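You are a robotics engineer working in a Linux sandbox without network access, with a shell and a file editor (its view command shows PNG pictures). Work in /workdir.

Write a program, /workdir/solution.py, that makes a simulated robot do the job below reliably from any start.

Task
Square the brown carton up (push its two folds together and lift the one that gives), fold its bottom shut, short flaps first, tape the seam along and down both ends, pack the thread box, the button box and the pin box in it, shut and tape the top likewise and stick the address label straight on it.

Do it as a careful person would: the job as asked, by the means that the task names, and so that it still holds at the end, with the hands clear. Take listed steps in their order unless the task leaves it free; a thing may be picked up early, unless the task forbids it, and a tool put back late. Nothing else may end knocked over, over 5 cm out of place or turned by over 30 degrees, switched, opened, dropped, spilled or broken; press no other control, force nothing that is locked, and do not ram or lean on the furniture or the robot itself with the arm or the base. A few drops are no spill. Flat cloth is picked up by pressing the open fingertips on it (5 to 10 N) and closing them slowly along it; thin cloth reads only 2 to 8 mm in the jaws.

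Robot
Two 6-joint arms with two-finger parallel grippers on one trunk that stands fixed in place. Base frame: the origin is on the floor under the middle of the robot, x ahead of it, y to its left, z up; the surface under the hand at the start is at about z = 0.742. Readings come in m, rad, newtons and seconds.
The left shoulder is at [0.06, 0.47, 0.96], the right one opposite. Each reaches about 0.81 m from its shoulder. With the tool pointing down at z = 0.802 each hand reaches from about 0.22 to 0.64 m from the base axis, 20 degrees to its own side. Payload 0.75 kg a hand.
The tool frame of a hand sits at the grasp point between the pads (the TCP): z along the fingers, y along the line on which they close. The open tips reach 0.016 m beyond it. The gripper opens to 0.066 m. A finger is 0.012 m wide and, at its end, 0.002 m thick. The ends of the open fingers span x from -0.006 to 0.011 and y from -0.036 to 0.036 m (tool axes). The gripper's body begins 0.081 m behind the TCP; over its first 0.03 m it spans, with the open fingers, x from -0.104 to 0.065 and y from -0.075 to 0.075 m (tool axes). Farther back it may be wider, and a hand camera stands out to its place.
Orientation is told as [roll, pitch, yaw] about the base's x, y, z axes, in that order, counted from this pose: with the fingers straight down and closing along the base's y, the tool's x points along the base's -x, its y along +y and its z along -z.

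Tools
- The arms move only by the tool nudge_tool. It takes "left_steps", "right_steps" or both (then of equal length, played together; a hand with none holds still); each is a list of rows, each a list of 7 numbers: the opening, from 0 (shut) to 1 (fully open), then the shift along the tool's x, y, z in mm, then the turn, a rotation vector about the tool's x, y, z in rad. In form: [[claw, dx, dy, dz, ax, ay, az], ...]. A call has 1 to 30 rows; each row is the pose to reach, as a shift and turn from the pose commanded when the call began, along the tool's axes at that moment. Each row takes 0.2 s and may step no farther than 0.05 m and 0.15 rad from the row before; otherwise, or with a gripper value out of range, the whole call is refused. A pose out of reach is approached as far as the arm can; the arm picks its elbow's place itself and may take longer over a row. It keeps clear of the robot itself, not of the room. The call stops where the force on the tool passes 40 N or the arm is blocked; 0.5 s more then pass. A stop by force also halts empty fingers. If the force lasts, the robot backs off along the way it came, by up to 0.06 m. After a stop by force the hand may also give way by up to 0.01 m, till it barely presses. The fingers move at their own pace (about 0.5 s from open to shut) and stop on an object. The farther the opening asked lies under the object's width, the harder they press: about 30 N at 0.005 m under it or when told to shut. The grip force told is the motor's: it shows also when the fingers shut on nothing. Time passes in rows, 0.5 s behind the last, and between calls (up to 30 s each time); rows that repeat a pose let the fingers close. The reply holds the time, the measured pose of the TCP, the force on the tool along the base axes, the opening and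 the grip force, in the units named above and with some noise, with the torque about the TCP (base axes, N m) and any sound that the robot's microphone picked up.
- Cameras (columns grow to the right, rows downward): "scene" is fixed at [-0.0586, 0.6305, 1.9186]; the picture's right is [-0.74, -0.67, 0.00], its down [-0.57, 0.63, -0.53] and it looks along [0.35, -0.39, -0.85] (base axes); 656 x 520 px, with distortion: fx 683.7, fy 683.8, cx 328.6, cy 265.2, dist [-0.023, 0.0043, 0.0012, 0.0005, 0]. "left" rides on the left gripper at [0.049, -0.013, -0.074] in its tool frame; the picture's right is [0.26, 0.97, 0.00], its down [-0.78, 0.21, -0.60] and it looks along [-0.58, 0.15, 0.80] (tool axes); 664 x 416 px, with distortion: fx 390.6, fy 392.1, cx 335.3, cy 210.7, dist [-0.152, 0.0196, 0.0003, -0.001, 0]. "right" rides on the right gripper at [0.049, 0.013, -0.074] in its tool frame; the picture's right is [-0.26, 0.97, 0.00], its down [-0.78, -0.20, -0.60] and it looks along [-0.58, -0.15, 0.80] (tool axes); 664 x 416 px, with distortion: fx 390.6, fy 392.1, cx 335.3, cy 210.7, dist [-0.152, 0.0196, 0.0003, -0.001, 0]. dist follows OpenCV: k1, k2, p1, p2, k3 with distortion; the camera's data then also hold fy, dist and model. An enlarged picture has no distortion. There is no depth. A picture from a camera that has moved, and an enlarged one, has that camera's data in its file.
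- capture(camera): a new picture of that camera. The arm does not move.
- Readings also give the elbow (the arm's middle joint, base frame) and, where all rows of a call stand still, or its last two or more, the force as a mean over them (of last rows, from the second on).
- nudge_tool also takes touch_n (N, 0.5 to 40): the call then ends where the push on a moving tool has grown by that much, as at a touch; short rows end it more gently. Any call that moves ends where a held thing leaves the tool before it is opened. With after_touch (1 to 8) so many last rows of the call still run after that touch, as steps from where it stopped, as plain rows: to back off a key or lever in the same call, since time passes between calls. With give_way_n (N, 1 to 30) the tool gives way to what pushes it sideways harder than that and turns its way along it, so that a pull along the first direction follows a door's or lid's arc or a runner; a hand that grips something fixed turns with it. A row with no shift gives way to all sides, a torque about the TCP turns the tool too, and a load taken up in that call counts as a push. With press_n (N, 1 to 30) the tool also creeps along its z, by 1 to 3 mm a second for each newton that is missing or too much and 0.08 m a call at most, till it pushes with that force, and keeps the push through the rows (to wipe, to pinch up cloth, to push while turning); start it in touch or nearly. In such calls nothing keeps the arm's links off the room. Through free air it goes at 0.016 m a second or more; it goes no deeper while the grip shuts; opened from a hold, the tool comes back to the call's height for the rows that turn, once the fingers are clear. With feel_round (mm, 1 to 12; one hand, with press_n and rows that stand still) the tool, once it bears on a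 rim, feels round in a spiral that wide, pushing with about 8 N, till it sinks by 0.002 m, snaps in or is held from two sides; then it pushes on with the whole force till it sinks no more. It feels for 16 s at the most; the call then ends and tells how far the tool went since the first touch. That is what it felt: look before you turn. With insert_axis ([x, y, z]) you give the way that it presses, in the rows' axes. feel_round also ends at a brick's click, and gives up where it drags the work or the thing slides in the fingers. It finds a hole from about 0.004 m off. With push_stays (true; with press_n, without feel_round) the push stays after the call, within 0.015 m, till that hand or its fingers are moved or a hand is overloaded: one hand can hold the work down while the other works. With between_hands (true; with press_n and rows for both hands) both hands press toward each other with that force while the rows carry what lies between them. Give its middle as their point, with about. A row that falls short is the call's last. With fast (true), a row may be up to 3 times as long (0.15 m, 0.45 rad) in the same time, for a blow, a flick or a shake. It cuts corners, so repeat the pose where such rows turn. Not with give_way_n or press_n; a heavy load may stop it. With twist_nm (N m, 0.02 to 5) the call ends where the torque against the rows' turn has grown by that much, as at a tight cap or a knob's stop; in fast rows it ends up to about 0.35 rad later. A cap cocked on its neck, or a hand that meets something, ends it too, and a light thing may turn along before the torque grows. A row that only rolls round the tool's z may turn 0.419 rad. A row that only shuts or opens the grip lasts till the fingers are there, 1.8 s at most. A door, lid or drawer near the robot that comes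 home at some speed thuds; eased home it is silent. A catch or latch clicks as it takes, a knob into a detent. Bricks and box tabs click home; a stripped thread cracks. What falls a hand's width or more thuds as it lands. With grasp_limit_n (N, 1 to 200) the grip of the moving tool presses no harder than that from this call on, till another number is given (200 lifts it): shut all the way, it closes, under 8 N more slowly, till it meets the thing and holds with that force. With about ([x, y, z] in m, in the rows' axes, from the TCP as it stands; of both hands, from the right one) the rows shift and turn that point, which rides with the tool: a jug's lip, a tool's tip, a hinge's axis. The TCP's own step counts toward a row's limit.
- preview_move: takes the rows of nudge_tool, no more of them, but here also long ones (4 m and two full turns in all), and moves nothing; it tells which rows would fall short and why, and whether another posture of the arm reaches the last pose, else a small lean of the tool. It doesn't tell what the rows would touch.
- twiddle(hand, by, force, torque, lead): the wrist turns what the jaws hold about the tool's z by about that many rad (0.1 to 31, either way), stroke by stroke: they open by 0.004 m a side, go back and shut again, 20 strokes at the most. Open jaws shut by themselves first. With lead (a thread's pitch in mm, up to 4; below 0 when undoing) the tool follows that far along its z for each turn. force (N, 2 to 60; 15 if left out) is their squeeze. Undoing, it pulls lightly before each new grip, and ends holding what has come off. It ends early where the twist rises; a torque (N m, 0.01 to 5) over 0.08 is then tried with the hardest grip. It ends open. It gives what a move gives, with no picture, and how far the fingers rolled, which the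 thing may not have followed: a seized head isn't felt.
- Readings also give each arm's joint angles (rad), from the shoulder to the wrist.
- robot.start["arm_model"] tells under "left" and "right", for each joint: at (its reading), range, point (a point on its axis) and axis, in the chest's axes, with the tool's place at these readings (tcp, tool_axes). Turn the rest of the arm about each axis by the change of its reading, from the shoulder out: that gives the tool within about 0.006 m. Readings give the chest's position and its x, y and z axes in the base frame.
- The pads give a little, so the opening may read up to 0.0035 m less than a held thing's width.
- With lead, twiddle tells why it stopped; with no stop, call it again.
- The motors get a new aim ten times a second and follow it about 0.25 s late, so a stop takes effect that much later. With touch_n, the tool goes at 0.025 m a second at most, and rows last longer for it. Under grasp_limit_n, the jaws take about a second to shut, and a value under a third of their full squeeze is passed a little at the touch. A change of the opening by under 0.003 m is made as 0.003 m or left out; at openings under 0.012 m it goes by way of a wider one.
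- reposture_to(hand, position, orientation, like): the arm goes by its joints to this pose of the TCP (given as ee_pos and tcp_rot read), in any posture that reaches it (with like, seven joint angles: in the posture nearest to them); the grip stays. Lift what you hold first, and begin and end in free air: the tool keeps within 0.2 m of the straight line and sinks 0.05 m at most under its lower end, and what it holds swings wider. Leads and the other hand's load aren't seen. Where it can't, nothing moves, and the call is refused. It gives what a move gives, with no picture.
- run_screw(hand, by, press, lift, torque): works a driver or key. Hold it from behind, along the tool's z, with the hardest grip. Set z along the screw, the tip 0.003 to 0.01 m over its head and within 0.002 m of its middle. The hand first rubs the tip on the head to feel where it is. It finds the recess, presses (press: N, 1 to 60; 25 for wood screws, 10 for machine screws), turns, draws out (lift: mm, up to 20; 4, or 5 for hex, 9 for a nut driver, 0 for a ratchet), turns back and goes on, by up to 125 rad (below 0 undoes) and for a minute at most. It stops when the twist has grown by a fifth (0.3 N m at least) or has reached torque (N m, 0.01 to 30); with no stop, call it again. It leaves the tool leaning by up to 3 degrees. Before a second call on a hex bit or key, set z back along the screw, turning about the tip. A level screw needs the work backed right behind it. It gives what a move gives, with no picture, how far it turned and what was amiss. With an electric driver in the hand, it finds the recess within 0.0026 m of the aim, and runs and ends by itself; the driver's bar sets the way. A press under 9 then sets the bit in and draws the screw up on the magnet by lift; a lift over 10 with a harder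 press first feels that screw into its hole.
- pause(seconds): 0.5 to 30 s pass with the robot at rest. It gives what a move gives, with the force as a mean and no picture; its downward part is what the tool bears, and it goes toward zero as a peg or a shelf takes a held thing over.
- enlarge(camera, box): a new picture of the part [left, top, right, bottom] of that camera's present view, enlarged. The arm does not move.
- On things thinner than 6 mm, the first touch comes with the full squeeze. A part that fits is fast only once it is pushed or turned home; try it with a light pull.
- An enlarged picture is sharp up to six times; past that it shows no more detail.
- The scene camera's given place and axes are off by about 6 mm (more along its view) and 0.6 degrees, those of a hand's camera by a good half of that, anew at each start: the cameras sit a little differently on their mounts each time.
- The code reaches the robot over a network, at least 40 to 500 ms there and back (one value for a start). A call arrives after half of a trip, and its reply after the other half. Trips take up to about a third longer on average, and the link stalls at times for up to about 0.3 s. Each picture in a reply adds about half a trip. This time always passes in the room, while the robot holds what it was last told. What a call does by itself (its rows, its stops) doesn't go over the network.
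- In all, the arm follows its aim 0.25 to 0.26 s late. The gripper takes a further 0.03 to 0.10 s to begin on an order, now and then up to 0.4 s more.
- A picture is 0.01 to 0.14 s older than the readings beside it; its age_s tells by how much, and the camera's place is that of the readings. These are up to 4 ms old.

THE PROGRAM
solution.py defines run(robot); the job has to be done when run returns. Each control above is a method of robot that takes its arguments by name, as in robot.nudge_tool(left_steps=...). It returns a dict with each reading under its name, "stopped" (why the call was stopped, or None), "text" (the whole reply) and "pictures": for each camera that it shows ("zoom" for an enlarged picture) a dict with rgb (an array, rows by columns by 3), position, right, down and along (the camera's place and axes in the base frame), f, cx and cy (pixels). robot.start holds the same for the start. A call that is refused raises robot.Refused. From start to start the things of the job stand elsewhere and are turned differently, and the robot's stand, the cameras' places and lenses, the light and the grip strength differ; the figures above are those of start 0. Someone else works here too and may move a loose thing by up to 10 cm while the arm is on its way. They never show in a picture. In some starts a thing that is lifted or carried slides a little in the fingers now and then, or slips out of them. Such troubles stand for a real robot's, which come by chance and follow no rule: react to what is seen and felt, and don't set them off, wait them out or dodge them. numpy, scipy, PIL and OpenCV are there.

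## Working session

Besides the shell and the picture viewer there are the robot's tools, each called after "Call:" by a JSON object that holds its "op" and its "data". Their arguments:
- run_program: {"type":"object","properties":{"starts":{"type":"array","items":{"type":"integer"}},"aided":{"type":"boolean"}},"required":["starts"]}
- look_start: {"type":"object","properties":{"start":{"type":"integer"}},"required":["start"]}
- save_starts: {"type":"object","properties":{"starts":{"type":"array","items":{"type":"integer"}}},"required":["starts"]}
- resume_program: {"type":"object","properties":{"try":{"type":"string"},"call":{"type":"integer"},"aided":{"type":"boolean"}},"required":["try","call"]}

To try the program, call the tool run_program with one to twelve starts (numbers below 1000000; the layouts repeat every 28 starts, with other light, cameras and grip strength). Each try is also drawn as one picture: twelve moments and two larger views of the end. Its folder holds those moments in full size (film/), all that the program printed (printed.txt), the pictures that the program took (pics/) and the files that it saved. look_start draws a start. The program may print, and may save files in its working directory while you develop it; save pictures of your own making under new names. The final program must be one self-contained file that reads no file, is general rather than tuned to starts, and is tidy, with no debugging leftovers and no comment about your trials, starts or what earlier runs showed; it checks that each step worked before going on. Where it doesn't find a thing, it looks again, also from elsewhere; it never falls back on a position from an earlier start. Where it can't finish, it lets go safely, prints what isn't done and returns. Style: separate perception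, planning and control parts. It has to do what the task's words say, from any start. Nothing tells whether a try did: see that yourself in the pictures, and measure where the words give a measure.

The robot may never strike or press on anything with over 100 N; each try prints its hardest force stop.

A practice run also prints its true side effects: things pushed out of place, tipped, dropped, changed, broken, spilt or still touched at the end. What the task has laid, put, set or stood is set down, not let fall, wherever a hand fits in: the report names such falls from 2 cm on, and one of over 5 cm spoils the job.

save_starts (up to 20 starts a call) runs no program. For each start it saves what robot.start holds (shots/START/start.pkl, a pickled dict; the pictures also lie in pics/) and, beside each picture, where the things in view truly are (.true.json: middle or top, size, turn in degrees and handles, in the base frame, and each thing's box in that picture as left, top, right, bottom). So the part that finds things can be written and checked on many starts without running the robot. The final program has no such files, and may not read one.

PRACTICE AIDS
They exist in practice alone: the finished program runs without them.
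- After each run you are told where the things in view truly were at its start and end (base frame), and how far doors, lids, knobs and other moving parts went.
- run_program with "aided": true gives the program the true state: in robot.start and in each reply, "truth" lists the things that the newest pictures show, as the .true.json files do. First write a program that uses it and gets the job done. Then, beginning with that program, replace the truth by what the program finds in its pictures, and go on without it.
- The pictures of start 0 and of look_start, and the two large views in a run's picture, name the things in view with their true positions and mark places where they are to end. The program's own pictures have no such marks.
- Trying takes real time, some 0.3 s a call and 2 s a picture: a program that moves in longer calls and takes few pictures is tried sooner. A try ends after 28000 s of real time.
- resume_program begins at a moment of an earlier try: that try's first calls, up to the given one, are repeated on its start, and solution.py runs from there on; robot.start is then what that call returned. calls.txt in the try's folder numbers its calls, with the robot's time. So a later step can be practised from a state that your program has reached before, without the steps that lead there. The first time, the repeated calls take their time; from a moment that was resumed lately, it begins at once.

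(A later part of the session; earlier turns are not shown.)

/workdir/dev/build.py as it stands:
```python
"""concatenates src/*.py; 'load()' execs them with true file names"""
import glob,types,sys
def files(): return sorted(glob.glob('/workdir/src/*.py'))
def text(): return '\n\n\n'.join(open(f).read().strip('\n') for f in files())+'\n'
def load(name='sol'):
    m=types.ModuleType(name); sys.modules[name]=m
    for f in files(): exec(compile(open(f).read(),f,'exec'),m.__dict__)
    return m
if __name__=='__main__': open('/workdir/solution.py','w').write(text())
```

```bash
cd /workdir && cat src/60_*.py src/70_*.py
```

```text
# ======================================================================================
# Control
# ======================================================================================

class Stopped(Trouble):
    """The robot ended a move early."""


class Hand:
    """What is known of one arm. Poses are true ones, save sent and read, which are the robot's."""

    def __init__(self, side):
        self.side = side
        self.offsets = np.zeros(6)
        self.read_q = self.read = self.opening = self.force = None
        self.aim = Goal(grip=1.0, push=ZERO)
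        self.sent, self.in_step = None, False
        self.rubbing, self.bias = np.zeros(6), np.zeros(6)
        self.let_go()

    def let_go(self):
        self.load, self.load_centre = 0.0, ZERO
        self.held = self.cargo = self.tool_point = self.upright = None

    def hold(self, thing, balls):
        """Notes where the held thing is now; the balls cover it in its own frame."""
        self.held = thing.carried(self.pose, HOME)
        self.cargo = cargo_of(self.held, balls)

    def take_reading(self, reply):
        signs = vec(-1, 1, 1, -1, 1, -1) if self.side == LEFT else 1
        self.read_q = np.delete(reply[self.side + "_joint angles"], 2) * signs
        R = Rotation.from_euler("xyz", reply[self.side + "_tcp_rot"]).as_matrix() @ DOWN
        self.read = (np.array(reply[self.side + "_ee_pos"], float), R)
        self.opening = reply[self.side + "_grip_width"]
        self.force = np.array(reply[self.side + "_contact_force"], float)

    @property
    def q(self):
        return self.read_q + self.offsets

    @property
    def pose(self):
        return corrected(self.side, self.read_q, self.offsets, self.read)

    @property
    def aimed_q(self):
        q = nearest_form(posture(self.side, self.aim.p, self.aim.R), self.q)
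        return self.q if np.isnan(q).any() else q

    def point(self, pose=None):
        p, R = pose or self.pose
        return p if self.tool_point is None else p + R @ self.tool_point

    def commands(self, path):
        """The poses to send so that the hand follows the path in spite of sag and friction."""
        p, R, pushes = (np.array([getattr(goal, key) for goal in path])
                        for key in ("p", "R", "push"))
        start = self.aimed_q
        q = joint_path(self.side, p, R, start)
        if joint_room(q).min() < 0:
            raise Trouble(f"the {self.side} hand cannot reach {p[joint_room(q).argmin()].round(3)}")
        chain = Chain(self.side, q)
        point = self.point((chain.p, chain.R))
        travel = np.diff(q, axis=0, prepend=start[None])
        if self.tool_point is None:
            gain = np.diff(pushes, axis=0, prepend=self.aim.push[None])
            travel += chain.torques(point, gain) / JOINT_STIFFNESS
        rubbing = [self.rubbing]
        for step in travel:
            rubbing.append(np.clip(rubbing[-1] + step / 0.003, -1, 1))
        torques = chain.torques(point, pushes) - chain.weight_torques(self.load, self.load_centre)
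        sent = Chain(self.side, q - self.offsets + self.bias + torques / JOINT_STIFFNESS
                     + JOINT_FRICTION * rubbing[1:])
        return [Command(*entry) for entry in zip(sent.p, sent.R, path, rubbing[1:])]


class Command(NamedTuple):
    p: np.ndarray
    R: np.ndarray
    goal: Goal
    rubbing: np.ndarray


def steps_between(a, b, step, spin):
    return int(np.ceil(max(norm(b.p - a.p) / step, norm(rotvec(a.R.T @ b.R)) / spin) - 1e-6))


class Arms:
    """Moves the two hands along paths."""

    def __init__(self, robot):
        self.robot = robot
        self.hands = {side: Hand(side) for side in SIDES}
        self.sounds = []
        self._note(robot.start)
        for hand in self.hands.values():
            hand.sent = hand.read
            hand.aim = Goal(*hand.pose, 1.0, ZERO)

    def __getitem__(self, side):
        return self.hands[side]

    def _note(self, reply):
        if "left_ee_pos" in reply:
            for hand in self.hands.values():
                hand.take_reading(reply)
        self.sounds += str(reply.get("heard") or "").replace(",", " ").split()

    def call(self, tool, **arguments):
        try:
            reply = getattr(self.robot, tool)(**arguments)
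        except self.robot.Refused as refusal:
            raise Trouble(f"{tool} was refused: {refusal}") from None
        self._note(reply)
        return reply

    def wait(self, seconds):
        self.call("pause", seconds=seconds)

    def calibrate(self, side, offsets):
        hand = self[side]
        p, R = corrected(side, hand.aimed_q - hand.offsets, offsets - hand.offsets, hand.aim[:2])
        hand.aim, hand.offsets = hand.aim._replace(p=p, R=R), offsets

    def get_in_step(self, side):
        """In free air: sends a whole pose, so that what the robot was told is known again."""
        hand = self[side]
        if hand.in_step:
            return
        p, R = hand.read[0] + 0.015 * Z, hand.read[1]
        try:
            self.call("reposture_to", hand=side, position=p.tolist(),
                      orientation=Rotation.from_matrix(R @ DOWN).as_euler("xyz").tolist())
        except Trouble:
            return
        hand.sent, hand.in_step, hand.bias = (p, R), True, np.zeros(6)
        hand.aim = Goal(*hand.pose, hand.aim.grip, ZERO)

    def move(self, paths, step=0.03, spin=0.12, hold=0, **options):
        """Plays a goal or a list of goals for each hand named in paths, all in time."""
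        paths = self._fill(paths, step, spin, hold)
        rows = self._limit({side: self[side].commands(path) for side, path in paths.items()})
        count = len(next(iter(rows.values())))
        turning = max(sum(norm(rotvec(a.R.T @ b.R)) for a, b in zip(row, row[1:]))
                      for row in rows.values())
        size = int(np.ceil(count / np.ceil(count / (30 if turning < 2.5 else 18))))
        for first in range(0, count, size):
            self._send({side: row[first:first + size] for side, row in rows.items()}, options)

    def _fill(self, paths, step, spin, hold):
        filled = {side: [self[side].aim] for side in paths}
        for goals in zip(*([path] if isinstance(path, Goal) else path for path in paths.values())):
            ends = [(path[-1], Goal(*(old if new is None else new
                                      for old, new in zip(path[-1], goal))))
                    for path, goal in zip(filled.values(), goals)]
            count = max(max(steps_between(a, b, step, spin), int(np.ceil(
                norm(b.push - a.push) / 4 - 1e-6)), 1) for a, b in ends)
            for path, (a, b) in zip(filled.values(), ends):
                path += [between(a, b, share)._replace(push=a.push + share * (b.push - a.push))
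                         for share in np.arange(1, count + 1) / count]
        return {side: path[1:] + path[-1:] * hold for side, path in filled.items()}

    def _limit(self, rows):
        """Splits the steps that the robot would refuse as too long."""
        limited = {side: [Goal(*self[side].sent)] for side in rows}
        for commands in zip(*rows.values()):
            ends = [(row[-1], command) for row, command in zip(limited.values(), commands)]
            count = max(1, *(steps_between(a, b, 0.049, 0.148) for a, b in ends))
            for row, (a, b) in zip(limited.values(), ends):
                row += [between(a, b, share) for share in np.arange(1, count + 1) / count]
        return {side: row[1:] for side, row in limited.items()}

    def _send(self, rows, options):
        steps = {}
        for side, row in rows.items():
            p, R = self[side].sent
            steps[side + "_steps"] = [
                np.r_[c.goal.grip, 1000 * R.T @ (c.p - p), rotvec(R.T @ c.R)].tolist() for c in row]
        reply = self.call("nudge_tool", **steps, **options)
        short = "out of reach" in reply["text"]
        for side, row in rows.items():
            hand, last = self[side], row[-1]
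            if reply["stopped"] or short:
                last = min(row, key=lambda c: norm(c.goal.p - hand.pose[0])
                           + 0.1 * norm(rotvec(c.goal.R.T @ hand.pose[1])))
                hand.in_step = False
            hand.sent, hand.aim, hand.rubbing = last[:2], last.goal, last.rubbing
        if "commanded pose is now the measured" in reply["text"]:
            for hand in self.hands.values():
                hand.sent, hand.aim = hand.read, Goal(*hand.pose, hand.aim.grip, ZERO)
        if reply["stopped"] or short:
            raise Stopped(reply["stopped"] or "a hand could not follow its path")

    def shift(self, side, by, **options):
        self.move({side: Goal(self[side].aim.p + by)}, **options)

    def grip(self, side, opening, hold=3, **options):
        self.move({side: Goal(grip=opening)}, hold=hold, **options)

    def settle(self, *sides, tolerance=0.001):
        """In free air: works off what the hands still lack of their aims."""
        for _ in range(3):
            paths = {}
            for hand in (self[side] for side in sides):
                if norm(hand.pose[0] - hand.aim.p) > tolerance:
                    error = hand.aimed_q - hand.q
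                    error[np.abs(error) < 0.001] = 0
                    rubbing = np.where(error != 0, np.sign(error), hand.rubbing)
                    hand.bias = np.clip(
                        hand.bias + error * np.where(rubbing * hand.rubbing > 0, 1, 0.5), -0.06, 0.06)
                    hand.rubbing, paths[hand.side] = rubbing, hand.aim
            if not paths:
                return
            self.move(paths)

    def feel(self, side, direction, distance=0.03, step=0.003):
        """Steps in a direction until the hand stays behind; returns where, or None."""
        hand, least = self[side], np.inf
        for _ in range(int(distance / step) + 1):
            self.shift(side, step * direction)
            lag = (hand.aim.p - hand.pose[0]) @ direction
            if lag - least > 0.9 * step:
                return hand.pose[0]
            least = min(lag, least + 0.0005)
        return None

    def trim(self, side, normal=ZERO, tolerance=0.002):
        """Works off what the tool point lacks of its aim, save along a normal on which it bears."""
        hand = self[side]
        for _ in range(3):
            error = hand.point(hand.aim[:2]) - hand.point()
            error -= normal * (error @ normal)
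            if norm(error) < tolerance:
                return
            shifted = posture(side, hand.aim.p + 0.9 * error * min(1, 0.015 / norm(error)), hand.aim.R)
            hand.bias = hand.bias + np.nan_to_num(nearest_form(shifted, hand.q) - hand.aimed_q)
            self.move({side: hand.aim})
class Workplace:
    """The arms, the cameras and what is known of the things on the table."""

    def __init__(self, robot):
        self.arms = Arms(robot)
        self.scene = {k: v for k, v in robot.start["pictures"]["scene"].items()}
        self.scene_eye = camera_pose(self.scene)[0]
        self.calibration = None
        self.things = {}
        self.fixtures = {"table": TABLE, "stand": STAND, "clutter": CLUTTER,
                         "poster": backdrop(0.56)}

    def blocks(self, skip=()):
        return ([block for name, block in self.fixtures.items() if name not in skip]
                + [block for name, thing in self.things.items() if name not in skip
                   for block in thing.blocks()])

    def others(self, name):
        return [thing for other, thing in self.things.items() if other != name]

    def fixed(self, without=None, boxes=False):
        """What the hands must keep clear of wherever they work, the table aside."""
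        return Obstacles(self.blocks(("table", "mat", CARTON, without, *(() if boxes else BOX_SIZES))))

    def take_up(self, side, name, balls):
        """Notes that a hand holds a thing, which the balls cover in its own frame."""
        hand = self.arms[side]
        hand.hold(self.things.pop(name), balls)

    def put_down(self, side, name):
        hand = self.arms[side]
        self.things[name] = hand.held.carried(HOME, hand.pose)
        hand.let_go()

    def obstacles(self, side, skip=()):
        other = self.arms[OTHER[side]]
        return Obstacles(self.blocks(skip),
                         Chain(other.side, other.q).balls(other.aim.grip, other.cargo))

    def travel(self, side, goal, skip=(), room=0.025):
        self.arms.get_in_step(side)
        route = plan_route(self.arms[side], goal, self.obstacles(side, skip), room)
        self.arms.move({side: route}, step=0.04, spin=0.14)

    def take_places(self, goals):
        """Takes hands to their goals, after moving an arm aside that is in the way of one."""
        for side, goal in goals.items():
            mine = Chain(side, posture(side, goal.p, goal.R)).balls(1.0, self.arms[side].cargo)
            if gap_between(mine, self.obstacles(side).balls) < 0.03:
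                self.rest(OTHER[side], around(goal.p, 0.1))
        for side, goal in goals.items():
            self.travel(side, goal)

    def rest(self, side, targets):
        self.travel(side, plan_rest(self.arms[side], targets, self.obstacles(side), self.scene_eye))

    def shoot(self, camera, box=None):
        if box is None:
            picture = self.arms.call("capture", camera=camera)["pictures"][camera]
        else:
            picture = self.arms.call("enlarge", camera=camera, box=box)["pictures"]["zoom"]
        centres, radii = zip(*(Chain(side, self.arms[side].q).silhouette(
            self.arms[side].opening / JAW) for side in SIDES))
        q = None if camera == "scene" else self.arms[camera].read_q
        return Shot(camera, picture, q, (np.vstack(centres), np.concatenate(radii)))

    def shoot_closely(self, point, radius):
        """An enlarged picture of the scene camera round a point, or the whole if that is off it."""
        position, axes = camera_pose(self.scene)
        x, y, depth = (point - position) @ axes
        centre = self.scene["f"] * vec(x, y) / depth + (self.scene["cx"], self.scene["cy"])
        half = max(self.scene["f"] * radius / depth, 45) * vec(1.2, 1)
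        size = self.scene["rgb"].shape[1::-1]
        low, high = np.clip(centre - half, 0, size), np.clip(centre + half, 0, size)
        if (high - low).min() < 40:
            return self.shoot("scene")
        return self.shoot("scene", [int(v) for v in (*low, *high)])

    def view(self, camera):
        return self.calibration.view(self.shoot(camera))

    def close_view(self, point, radius):
        return self.calibration.view(self.shoot_closely(point, radius))

    def look(self, side, point, radius, direction, distance=0.27):
        """Takes the hand's camera to a place from which it sees round a point; gives its view."""
        self.travel(side, plan_look(self.arms[side], around(point, radius), direction, distance,
                                    self.obstacles(side), self.scene_eye))
        return self.view(side)
```

```bash
cd /workdir && cat src/80_*.py src/82_*.py; cat dev/harness.py; cat solution.py
```

```text
# ======================================================================================
# The job
# ======================================================================================

MIDDLE = vec(0.43, 0.03, MAT_Z)
WHOLE_TABLE = (0.2, 0.75, -0.6, 0.65)
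LOOKS = (vec(0.3, 0, -1), vec(0.2, 0.7, -1), vec(0.9, 0, -1), vec(0.2, -0.6, -1))


def calibrate(place):
    """Finds the mat, and from pictures of it the errors of both arms and all cameras."""
    for side in SIDES:
        place.rest(side, around(MIDDLE, 0.2))
    shots = [place.shoot("scene")]
    view = View(shots[0].picture, shots[0].balls)
    mat = sightings(Thing(MAT_SHAPE, MIDDLE, LEVEL), [view], WHOLE_TABLE, (-8, 0, 8))[0]
    mat = refine(mat, [view], (0.02, 0.02, 0, 0, 0, 5))
    poster = find_poster(mat, view)
    place.fixtures["poster"] = poster_block(poster) if poster else backdrop(mat.p[0] + 0.17)
    shots.append(place.shoot_closely(mat.p, 0.24))
    for attempt in range(3):
        for side in SIDES:
            for goal in plan_calibration(place.arms[side], mat, place.obstacles(side), 8, attempt):
                place.travel(side, goal)
                shots.append(place.shoot(side))
            place.rest(side, around(mat.p, 0.2))
        calibration = Calibration(mat)
        cameras = [shot.camera for shot in calibration.fit(shots)]
        if min(map(cameras.count, SIDES)) >= 6 and "scene" in cameras:
            break
        mat = calibration.mat
    else:
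        raise Trouble("the pictures of the mat do not agree with one another")
    place.calibration = calibration
    for side in SIDES:
        place.arms.calibrate(side, calibration.offsets(side))
    place.things["mat"] = calibration.mat


def scan(place):
    """Views of the whole table from the scene camera and both hands."""
    middle = place.things["mat"].p
    for side in SIDES:
        place.rest(side, around(middle, 0.2))
    views = [place.view("scene")] + [place.close_view(middle + y * Y, 0.25) for y in (-0.35, 0, 0.35)]
    for side, y in zip(SIDES, (0.35, -0.33)):
        views += [place.look(side, middle + vec(x, y, 0.02), 0.15, LOOKS[0], 0.33) for x in (-0.06, 0.14)]
    return views


def recognise(place, name, views):
    """A thing's likeliest place in the views, and whether they leave no doubt of it."""
    kind, others, fits = KINDS[name], place.others(name), []
    if name in place.things:
        fits.append(best_fit([place.things[name]], views, others))
    if not fits or fits[0][1] < kind.least:
        thing, fit = find(kind, views, WHOLE_TABLE, others)
        fits.append((right_way_round(thing, views) if name == CARTON else thing, fit))
    thing, fit = max(fits, key=lambda entry: entry[1] - 0.05 * (entry is not fits[0]))
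    print("recognise", name, thing.p.round(3), round(heading(thing.R[:, 0])), [round(float(f[1]), 2) for f in fits])
    return thing, fit >= kind.least


def locate(place, name, views):
    """Finds a thing on the table in the views; failing that, looks again from elsewhere."""
    radius = KINDS[name].radius
    thing, sure = recognise(place, name, views)
    for attempt in range(2 * len(LOOKS)):
        if sure:
            break
        if attempt % len(LOOKS) == 2:
            views = scan(place)
        else:
            side = LEFT if thing.p[1] > 0 else RIGHT
            views = [place.look(side, thing.p, radius, LOOKS[attempt % len(LOOKS)], 0.2 + radius / 2),
                     place.close_view(thing.p, radius + 0.1)] + views[:1] * (attempt > 0)
        thing, sure = recognise(place, name, views)
    if not sure:
        raise Trouble(f"the {name} is not to be found")
    place.things[name] = thing
    return thing


def has_moved(place, name, views, tolerance=0.004):
    """Looks whether a thing still lies where it was taken to lie."""
    before = place.things[name]
    after = locate(place, name, views)
    return (norm(after.p - before.p) > tolerance
            or abs(wrap(heading(after.R[:, 0]) - heading(before.R[:, 0]), KINDS[name].period)) > 5)


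def survey(place):
    views, doubtful = scan(place), []
    for name in KINDS:
        thing, sure = recognise(place, name, views)
        if sure:
            place.things[name] = thing
        else:
            doubtful.append(name)
    for name in doubtful:
        locate(place, name, views)
    del place.fixtures["clutter"]
def take_box(place, name, along, tilts):
    """Grips a box with the left hand and lifts it off the table."""
    arms, size = place.arms, BOX_SIZES[name]
    for _ in range(5):
        path, _ = easiest(LEFT, box_grasps(place.things[name], size, along, tilts),
                          Obstacles(place.blocks(("table", "mat", name))))
        above, goal = path
        place.travel(LEFT, above)
        if has_moved(place, name, [place.view(LEFT), place.close_view(goal.p, 0.12)], 0.0015):
            continue
        arms.move({LEFT: goal.by(0.03 * Z)})
        arms.settle(LEFT)
        arms.move({LEFT: goal}, step=0.01)
        arms.grip(LEFT, 0.0, hold=6, grasp_limit_n=12)
        place.take_up(LEFT, name, box_balls(name))
        try:
            arms.move({LEFT: goal.by(0.018 * Z, grip=0.0)}, step=0.008)
        except Stopped:
            pass
        if abs(arms[LEFT].opening - size[1]) < 0.005:
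            return
        place.put_down(LEFT, name)
        arms.move({LEFT: [goal, above]}, step=0.015)
    raise Trouble(f"the {name} could not be picked up")


def set_aside(place, name, keep_clear):
    arms, box = place.arms, place.things[name]
    take_box(place, name, 0.0, (0, 10, 20))
    goal = plan_parking(box, arms[LEFT], keep_clear,
                        Obstacles(place.blocks(("table", "mat"))), place.things["mat"])
    place.travel(LEFT, goal.by(0.018 * Z), room=0.004)
    arms.move({LEFT: goal.by(0.001 * Z)}, step=0.008)
    arms.grip(LEFT, 1.0)
    place.put_down(LEFT, name)
    arms.shift(LEFT, 0.07 * Z)
    locate(place, name, [place.view(LEFT), place.close_view(goal.p, 0.12)])


def carton_views(place, radius=0.25):
    carton = place.things[CARTON]
    return [place.close_view(carton.edge_points(slice(None)).mean(0), radius)] + [place.view(side) for side in SIDES]


def slide_flat(place, target):
    """Presses on the flat carton with both hands and slides it toward the target."""
    arms, carton = place.arms, place.things[CARTON]
    paths = plan_slide(carton, target, place.fixed(boxes=True), 6)
    for side in SIDES:
        place.rest(side, around(carton.p, 0.2))
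    for side, path in paths.items():
        place.travel(side, path[0].by(0.05 * Z, push=ZERO))
    if has_moved(place, CARTON, carton_views(place), 0.01):
        return
    arms.move({side: [path[0].by(0.012 * Z, push=ZERO), path[0]] for side, path in paths.items()}, step=0.012)
    arms.move(paths, step=0.012, hold=2)
    arms.move({side: [path[-1].by(push=ZERO), path[-1].by(0.08 * Z, push=ZERO)] for side, path in paths.items()})
    for side in SIDES:
        place.rest(side, around(carton.p, 0.2))
    locate(place, CARTON, carton_views(place))


def lay_out(place):
    """Makes room, and slides the flat carton to where both hands can get at its folds."""
    mat = place.things["mat"]
    for _ in range(12):
        carton = place.things[CARTON]
        target = plan_flat_place(carton, place.fixed(), mat)
        costs = [flat_place_cost(place_, place.fixed(), mat) for place_ in (carton, target)]
        print("lay out", carton.p.round(3), heading(carton.u), target.p.round(3), heading(target.u), costs)
        if costs[0] < costs[1] + 0.25:
            target = carton
        needed = room_needed(carton, target)
        in_the_way = [name for name in BOX_SIZES
                      if Obstacles(place.things[name].blocks()).gap(*needed) < 0.008]
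        if in_the_way:
            set_aside(place, max(in_the_way, key=lambda name: place.things[name].p[1]), needed)
        elif target is carton:
            return
        else:
            slide_flat(place, target)
    raise Trouble("the flat carton could not be slid to a place with room to square it up")


def track(place, views, loose=(), guesses=()):
    """Follows the opened carton in the views; tells whether they leave no doubt of it."""
    carton, fit = track_carton([place.things[CARTON], *guesses], views, place.others(CARTON), loose)
    print("track", carton.centre.round(3), round(heading(carton.u)), carton.joints[:5].round(), round(float(fit), 2))
    if fit > 0.35:
        place.things[CARTON] = carton
    return fit > 0.35


def inspect(place, loose=(), guesses=()):
    """Looks at the opened carton with the scene camera and each free hand; gives the views."""
    for ahead, aside in ((0.35, 0.5), (0.8, 0.15), (0.0, 0.9)):
        centre = place.things[CARTON].centre
        views = [place.look(side, centre, 0.15, vec(ahead, sign * aside, -1), 0.34)
                 for side, sign in zip(SIDES, (-1, 1)) if place.arms[side].held is None]
        views.insert(0, place.close_view(centre, 0.26))
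        if track(place, views, loose, guesses):
            return views
    raise Trouble("the carton does not look as it should")


def carton_has_moved(place, tolerance=0.004):
    """A last look, with the hands in their places, at whether the carton is where it was."""
    before = place.things[CARTON]
    if not track(place, carton_views(place, 0.26)):
        inspect(place)
        return True
    after = place.things[CARTON]
    return norm(after.centre - before.centre) + 0.1 * norm(after.u - before.u) > tolerance


def prise_open(place):
    """Pushes the folds of the flat carton together and lifts the one that gives."""
    arms, carton = place.arms, place.things[CARTON]
    ready = at_folds(carton, 2, 0, 0, 24, 0.007)
    arms.move({side: goal.by(0.012 * Z) for side, goal in ready.items()})
    arms.settle(*SIDES)
    for side, above in zip(SIDES, (0, 0.005)):
        touch = arms.feel(side, -Z)
        if touch is None or abs(touch[2] - ready[side].p[2]) > 0.006:
            raise Trouble("a hand did not come down on the table beside its fold")
        ready[side] = ready[side]._replace(p=vec(*ready[side].p[:2], touch[2] + above))
        arms.move({side: ready[side].by(push=-3 * Z if side == LEFT else ZERO)})
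    arms.settle(RIGHT, tolerance=0.0007)
    u = carton.u
    arms.move(both([{LEFT: ready[LEFT].by(0.007 * u, push=squeeze * u - 3 * Z),
                     RIGHT: ready[RIGHT].by(lift * Z - 0.007 * u, push=-squeeze * u)}
                    for squeeze, lift in ((3, 0), (14, 0), (14, 0.008), (18, 0.012), (18, 0.02), (14, 0.03))]),
              step=0.002)
    if (arms[RIGHT].pose[0] - arms[LEFT].pose[0]) @ u < (ready[RIGHT].p - ready[LEFT].p) @ u - 0.032:
        raise Trouble("a hand slipped off its fold")


def square_up(place):
    """Opens the flat carton past square, so that it springs back to square."""
    arms, carton = place.arms, place.things[CARTON]
    flat = carton.corner_angle < 12
    stages = [stage for stage in OPENING + OVERFOLDING if stage[0] > carton.corner_angle]
    tilt = 24 if flat else stages[0][3]
    ready = at_folds(carton, carton.corner_angle, 0, 0, tilt, 0.007 if flat else 0.02)
    place.take_places({side: goal.by(0.05 * Z) for side, goal in ready.items()})
    if has_moved(place, CARTON, carton_views(place)) if flat else carton_has_moved(place):
        return
    if flat:
        prise_open(place)
    else:
        arms.move(both([ready, at_folds(carton, carton.corner_angle, 0, 3, tilt)]), step=0.008)
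    arms.move(both([at_folds(carton, *stage) for stage in stages]), step=0.008)
    arms.wait(10)
    arms.move(both([at_folds(carton, *stage) for stage in LAYING_BACK]), step=0.008)
    away = at_folds(carton, 85, 0, 0, 44, 0.035)
    arms.move({side: [goal.by(0.01 * Z), goal.by(0.06 * Z)] for side, goal in away.items()}, step=0.015)
    place.things[CARTON] = carton.with_joints(0, 88)
    inspect(place, loose=(0,))


def stand_up(place):
    """Takes the lying carton by its upper wall and stands it on its top flaps."""
    arms, carton = place.arms, place.things[CARTON]
    target = plan_closing_place(place.fixed(), place.fixed(without=GUN), place.things["mat"], False)
    before, grasp = easiest(LEFT, roof_pinches(carton, LEFT), place.fixed())[0]
    place.rest(RIGHT, around(target.top, 0.15))
    place.travel(LEFT, before)
    if carton_has_moved(place, 0.008):
        return
    arms.settle(LEFT)
    arms.move({LEFT: grasp}, step=0.02)
    arms.grip(LEFT, 0.0, grasp_limit_n=200)
    path = carrying_path(carton, target, grasp)
    arms.move({LEFT: path[:-1]}, step=0.02)
    arms.settle(LEFT)
    arms.move({LEFT: path[-1]}, step=0.008)
    arms.grip(LEFT, 0.4)
    arms.move({LEFT: [Goal(path[-1].p + up * Z, turn(target.v, -lean) @ path[-1].R)
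                      for up, lean in ((0.04, 14), (0.11, 28))]})
    standing = target.with_joints(0, carton.corner_angle)
    place.things[CARTON] = standing.at(standing.p + target.centre - standing.centre)
    inspect(place, loose=(0,))


def fold_flaps(place, short):
    """Folds a pair of the upper flaps farther than they are to stay, as they spring back."""
    arms, carton = place.arms, place.things[CARTON]
    fold, back = (SHORT_FOLD, SHORT_RETURN) if short else (LONG_FOLD, LONG_RETURN)
    paths, cost = folding_paths(carton, short, fold + back, place.fixed())
    print("fold", cost)
    place.take_places({side: path[0] for side, path in paths.items()})
    if carton_has_moved(place):
        return
    arms.settle(*SIDES)
    arms.move({side: path[1:len(fold)] for side, path in paths.items()}, step=0.01)
    arms.wait(15)
    arms.move({side: path[len(fold):] for side, path in paths.items()}, step=0.02)
    pair = (UPPER + FAR_END, UPPER + NEAR_END) if short else (UPPER + FRONT, UPPER + BACK)
    joints = carton.joints.copy()
    joints[list(pair)] = 85 if short else 52
    place.things[CARTON] = carton.at(joints=joints)
    inspect(place, loose=pair)
"""dev wrapper: logs, stores every shot with truth, checkpoints. solution.py: from harness import *; def run(robot): play(robot,[steps],ckpt)"""
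import sys,os,io,pickle,time,traceback; sys.path.insert(0,'/workdir/dev')
import build; sol=build.load()
from sol import *
np.set_printoptions(precision=4,suppress=True,linewidth=220)
LOG=None; G=dict(n=0,truth={},t0=time.time(),place=None)
def log(*a):
    global LOG
    LOG=LOG or open('log.txt','a',buffering=1); print(f"[{G['n']}]",*a,file=LOG)
sol.print=log
def shapes():
    d={k:v for k,v in vars(sol).items() if isinstance(v,Shape)}; d.update(BOX_SHAPES); return d
def dump(o,f):
    ids={id(v):k for k,v in shapes().items()}
    class P(pickle.Pickler):
        def persistent_id(s,x): return 'robot' if isinstance(x,Proxy) else ids.get(id(x)) if isinstance(x,Shape) else None
    P(f).dump(o)
def undump(f,robot=None):
    class U(pickle.Unpickler):
        def persistent_load(s,k): return robot if k=='robot' else shapes()[k]
    return U(f).load()
class Proxy:
    def __init__(s,r): s.r=r; s.start=r.start; s.Refused=r.Refused; G['truth']={t['name']:t for t in r.start.get('truth',[])}
    def __getattr__(s,name):
        if name.startswith('__'): raise AttributeError(name)
        def f(**k):
            try: r=getattr(s.r,name)(**k)
            except s.Refused as e: log('REFUSED',name,str(e)[:150]); raise
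            G['n']+=1; G['last']=r
            if r.get('pictures'): G['seen']={t['name']:t for t in r.get('truth',[])}; G['truth'].update(G['seen'])
            if r.get('stopped') or 'out of reach' in r.get('text',''): log('!!',r.get('stopped') or [l for l in r['text'].split('\n') if 'out of reach' in l][0][:170])
            if r.get('heard'): log('heard',r['heard'])
            return r
        return f
_shoot=Workplace.shoot
def shoot(s,camera,box=None):
    sh=_shoot(s,camera,box); pic=dict(sh.picture); pic['rgb']=cv2.imencode('.png',pic['rgb'])[1]
    with open('shots.pkl','ab') as f: dump(dict(n=G['n'],shot=sh._replace(picture=pic),truth=G.get('seen',{}),things=dict(s.things),hands={h:s.arms[h].pose for h in SIDES}),f)
    return sh
Workplace.shoot=shoot
def load_shots(run):
    out=[]; f=open(f'/workdir/runs/{run}/shots.pkl','rb')
    while True:
        try: d=undump(f)
        except EOFError: return out
        out.append(d)
def decoded(d): return d['shot']._replace(picture=dict(d['shot'].picture,rgb=cv2.imdecode(d['shot'].picture['rgb'],1)))
def save(place,name):
    with open(name+'.pkl','wb') as f: dump((G['n'],G['truth'],place),f)
    log('CKPT',name,f"t={G.get('last',{}).get('time_s',0):.0f} real={time.time()-G['t0']:.0f}")
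def restore(path,robot=None):
    G['n'],G['truth'],place=undump(open(f'/workdir/runs/{path}.pkl','rb'),robot); return place
def show(place,tag='',*hs):
    o=tag
    for h in hs or SIDES:
        H=place.arms[h]; p,R=H.pose; o+=f" |{h[0]} {(p*1000).round().astype(int)} e{np.round((p-H.aim.p)*1000).astype(int)} r{np.round(np.degrees(rotvec(R@H.aim.R.T))).astype(int)} F{H.force.round().astype(int)} g{H.opening*1000:.0f}"
    log(o)
def play(robot,steps,ckpt=None):
    r=Proxy(robot); place=restore(ckpt,r) if ckpt else Workplace(r); G['place']=place
    if ckpt: place.arms._note(robot.start)
    for i,s in enumerate(steps):
        try: s(place)
        except Trouble as e: log('TROUBLE',s.__name__,e,[f'{f.name}:{f.lineno}' for f in traceback.extract_tb(e.__traceback__)][1:]); save(place,'trouble'); return
        except Exception: log(traceback.format_exc()[-1200:]); return
        save(place,s.__name__)
def truth_things():
    import layouts; return layouts.from_truth(G['truth'])
def joints(tag=''):
    T=G.get('seen',{}); c=T.get('brown carton')
    log('   true',tag,' '.join(f"{''.join(w[0] if w!='back' else 'K' for w in n.split()[2:])}={t['now']:.0f}" for n,t in sorted(T.items()) if 'now' in t and 'carton' in n and abs(t['now'])>.9 and 'back wall' not in n),(c['centre'],c['yaw'],c['tilt']) if c else '')
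def errors(place):
    T=G['truth']; o=''
    for k,n,off,da in ((CARTON,'brown carton',ZERO,0),(GUN,'blue tape gun',vec(.037,.0075,0),0),(FEEDER,'address label',ZERO,90),*((b,b,ZERO,0) for b in BOX_SIZES)):
        if k in place.things and n in T:
            t=place.things[k]; o+=f" {k.split()[0]} {((t.p-vec(*T[n]['centre'])-turn(Z,T[n]['yaw'])@off)*1000).round().astype(int)[:2]}{wrap(heading(t.R[:,0])-T[n]['yaw']-da,KINDS[k].period):.0f}"
    log('   errors',o)

def true_carton():
    T=G['truth']; W=[vec(*T[k]['centre']) for k in ('brown carton','brown carton back wall') if k in T]; return (np.mean(W,0).round(3),T['brown carton']['yaw'])
_track=sol.track
def track(*a,**k):
    r=_track(*a,**k); joints(str(true_carton())); return r
sol.track=track
def named(name,f): g=lambda p:f(p); g.__name__=name; return g
import sys; sys.path.insert(0,'/workdir/dev')
from harness import *
def run(robot): play(robot,[square_up,stand_up,named('short',lambda p:fold_flaps(p,True)),named('long',lambda p:fold_flaps(p,False))],'060_start13/lay_out')
```

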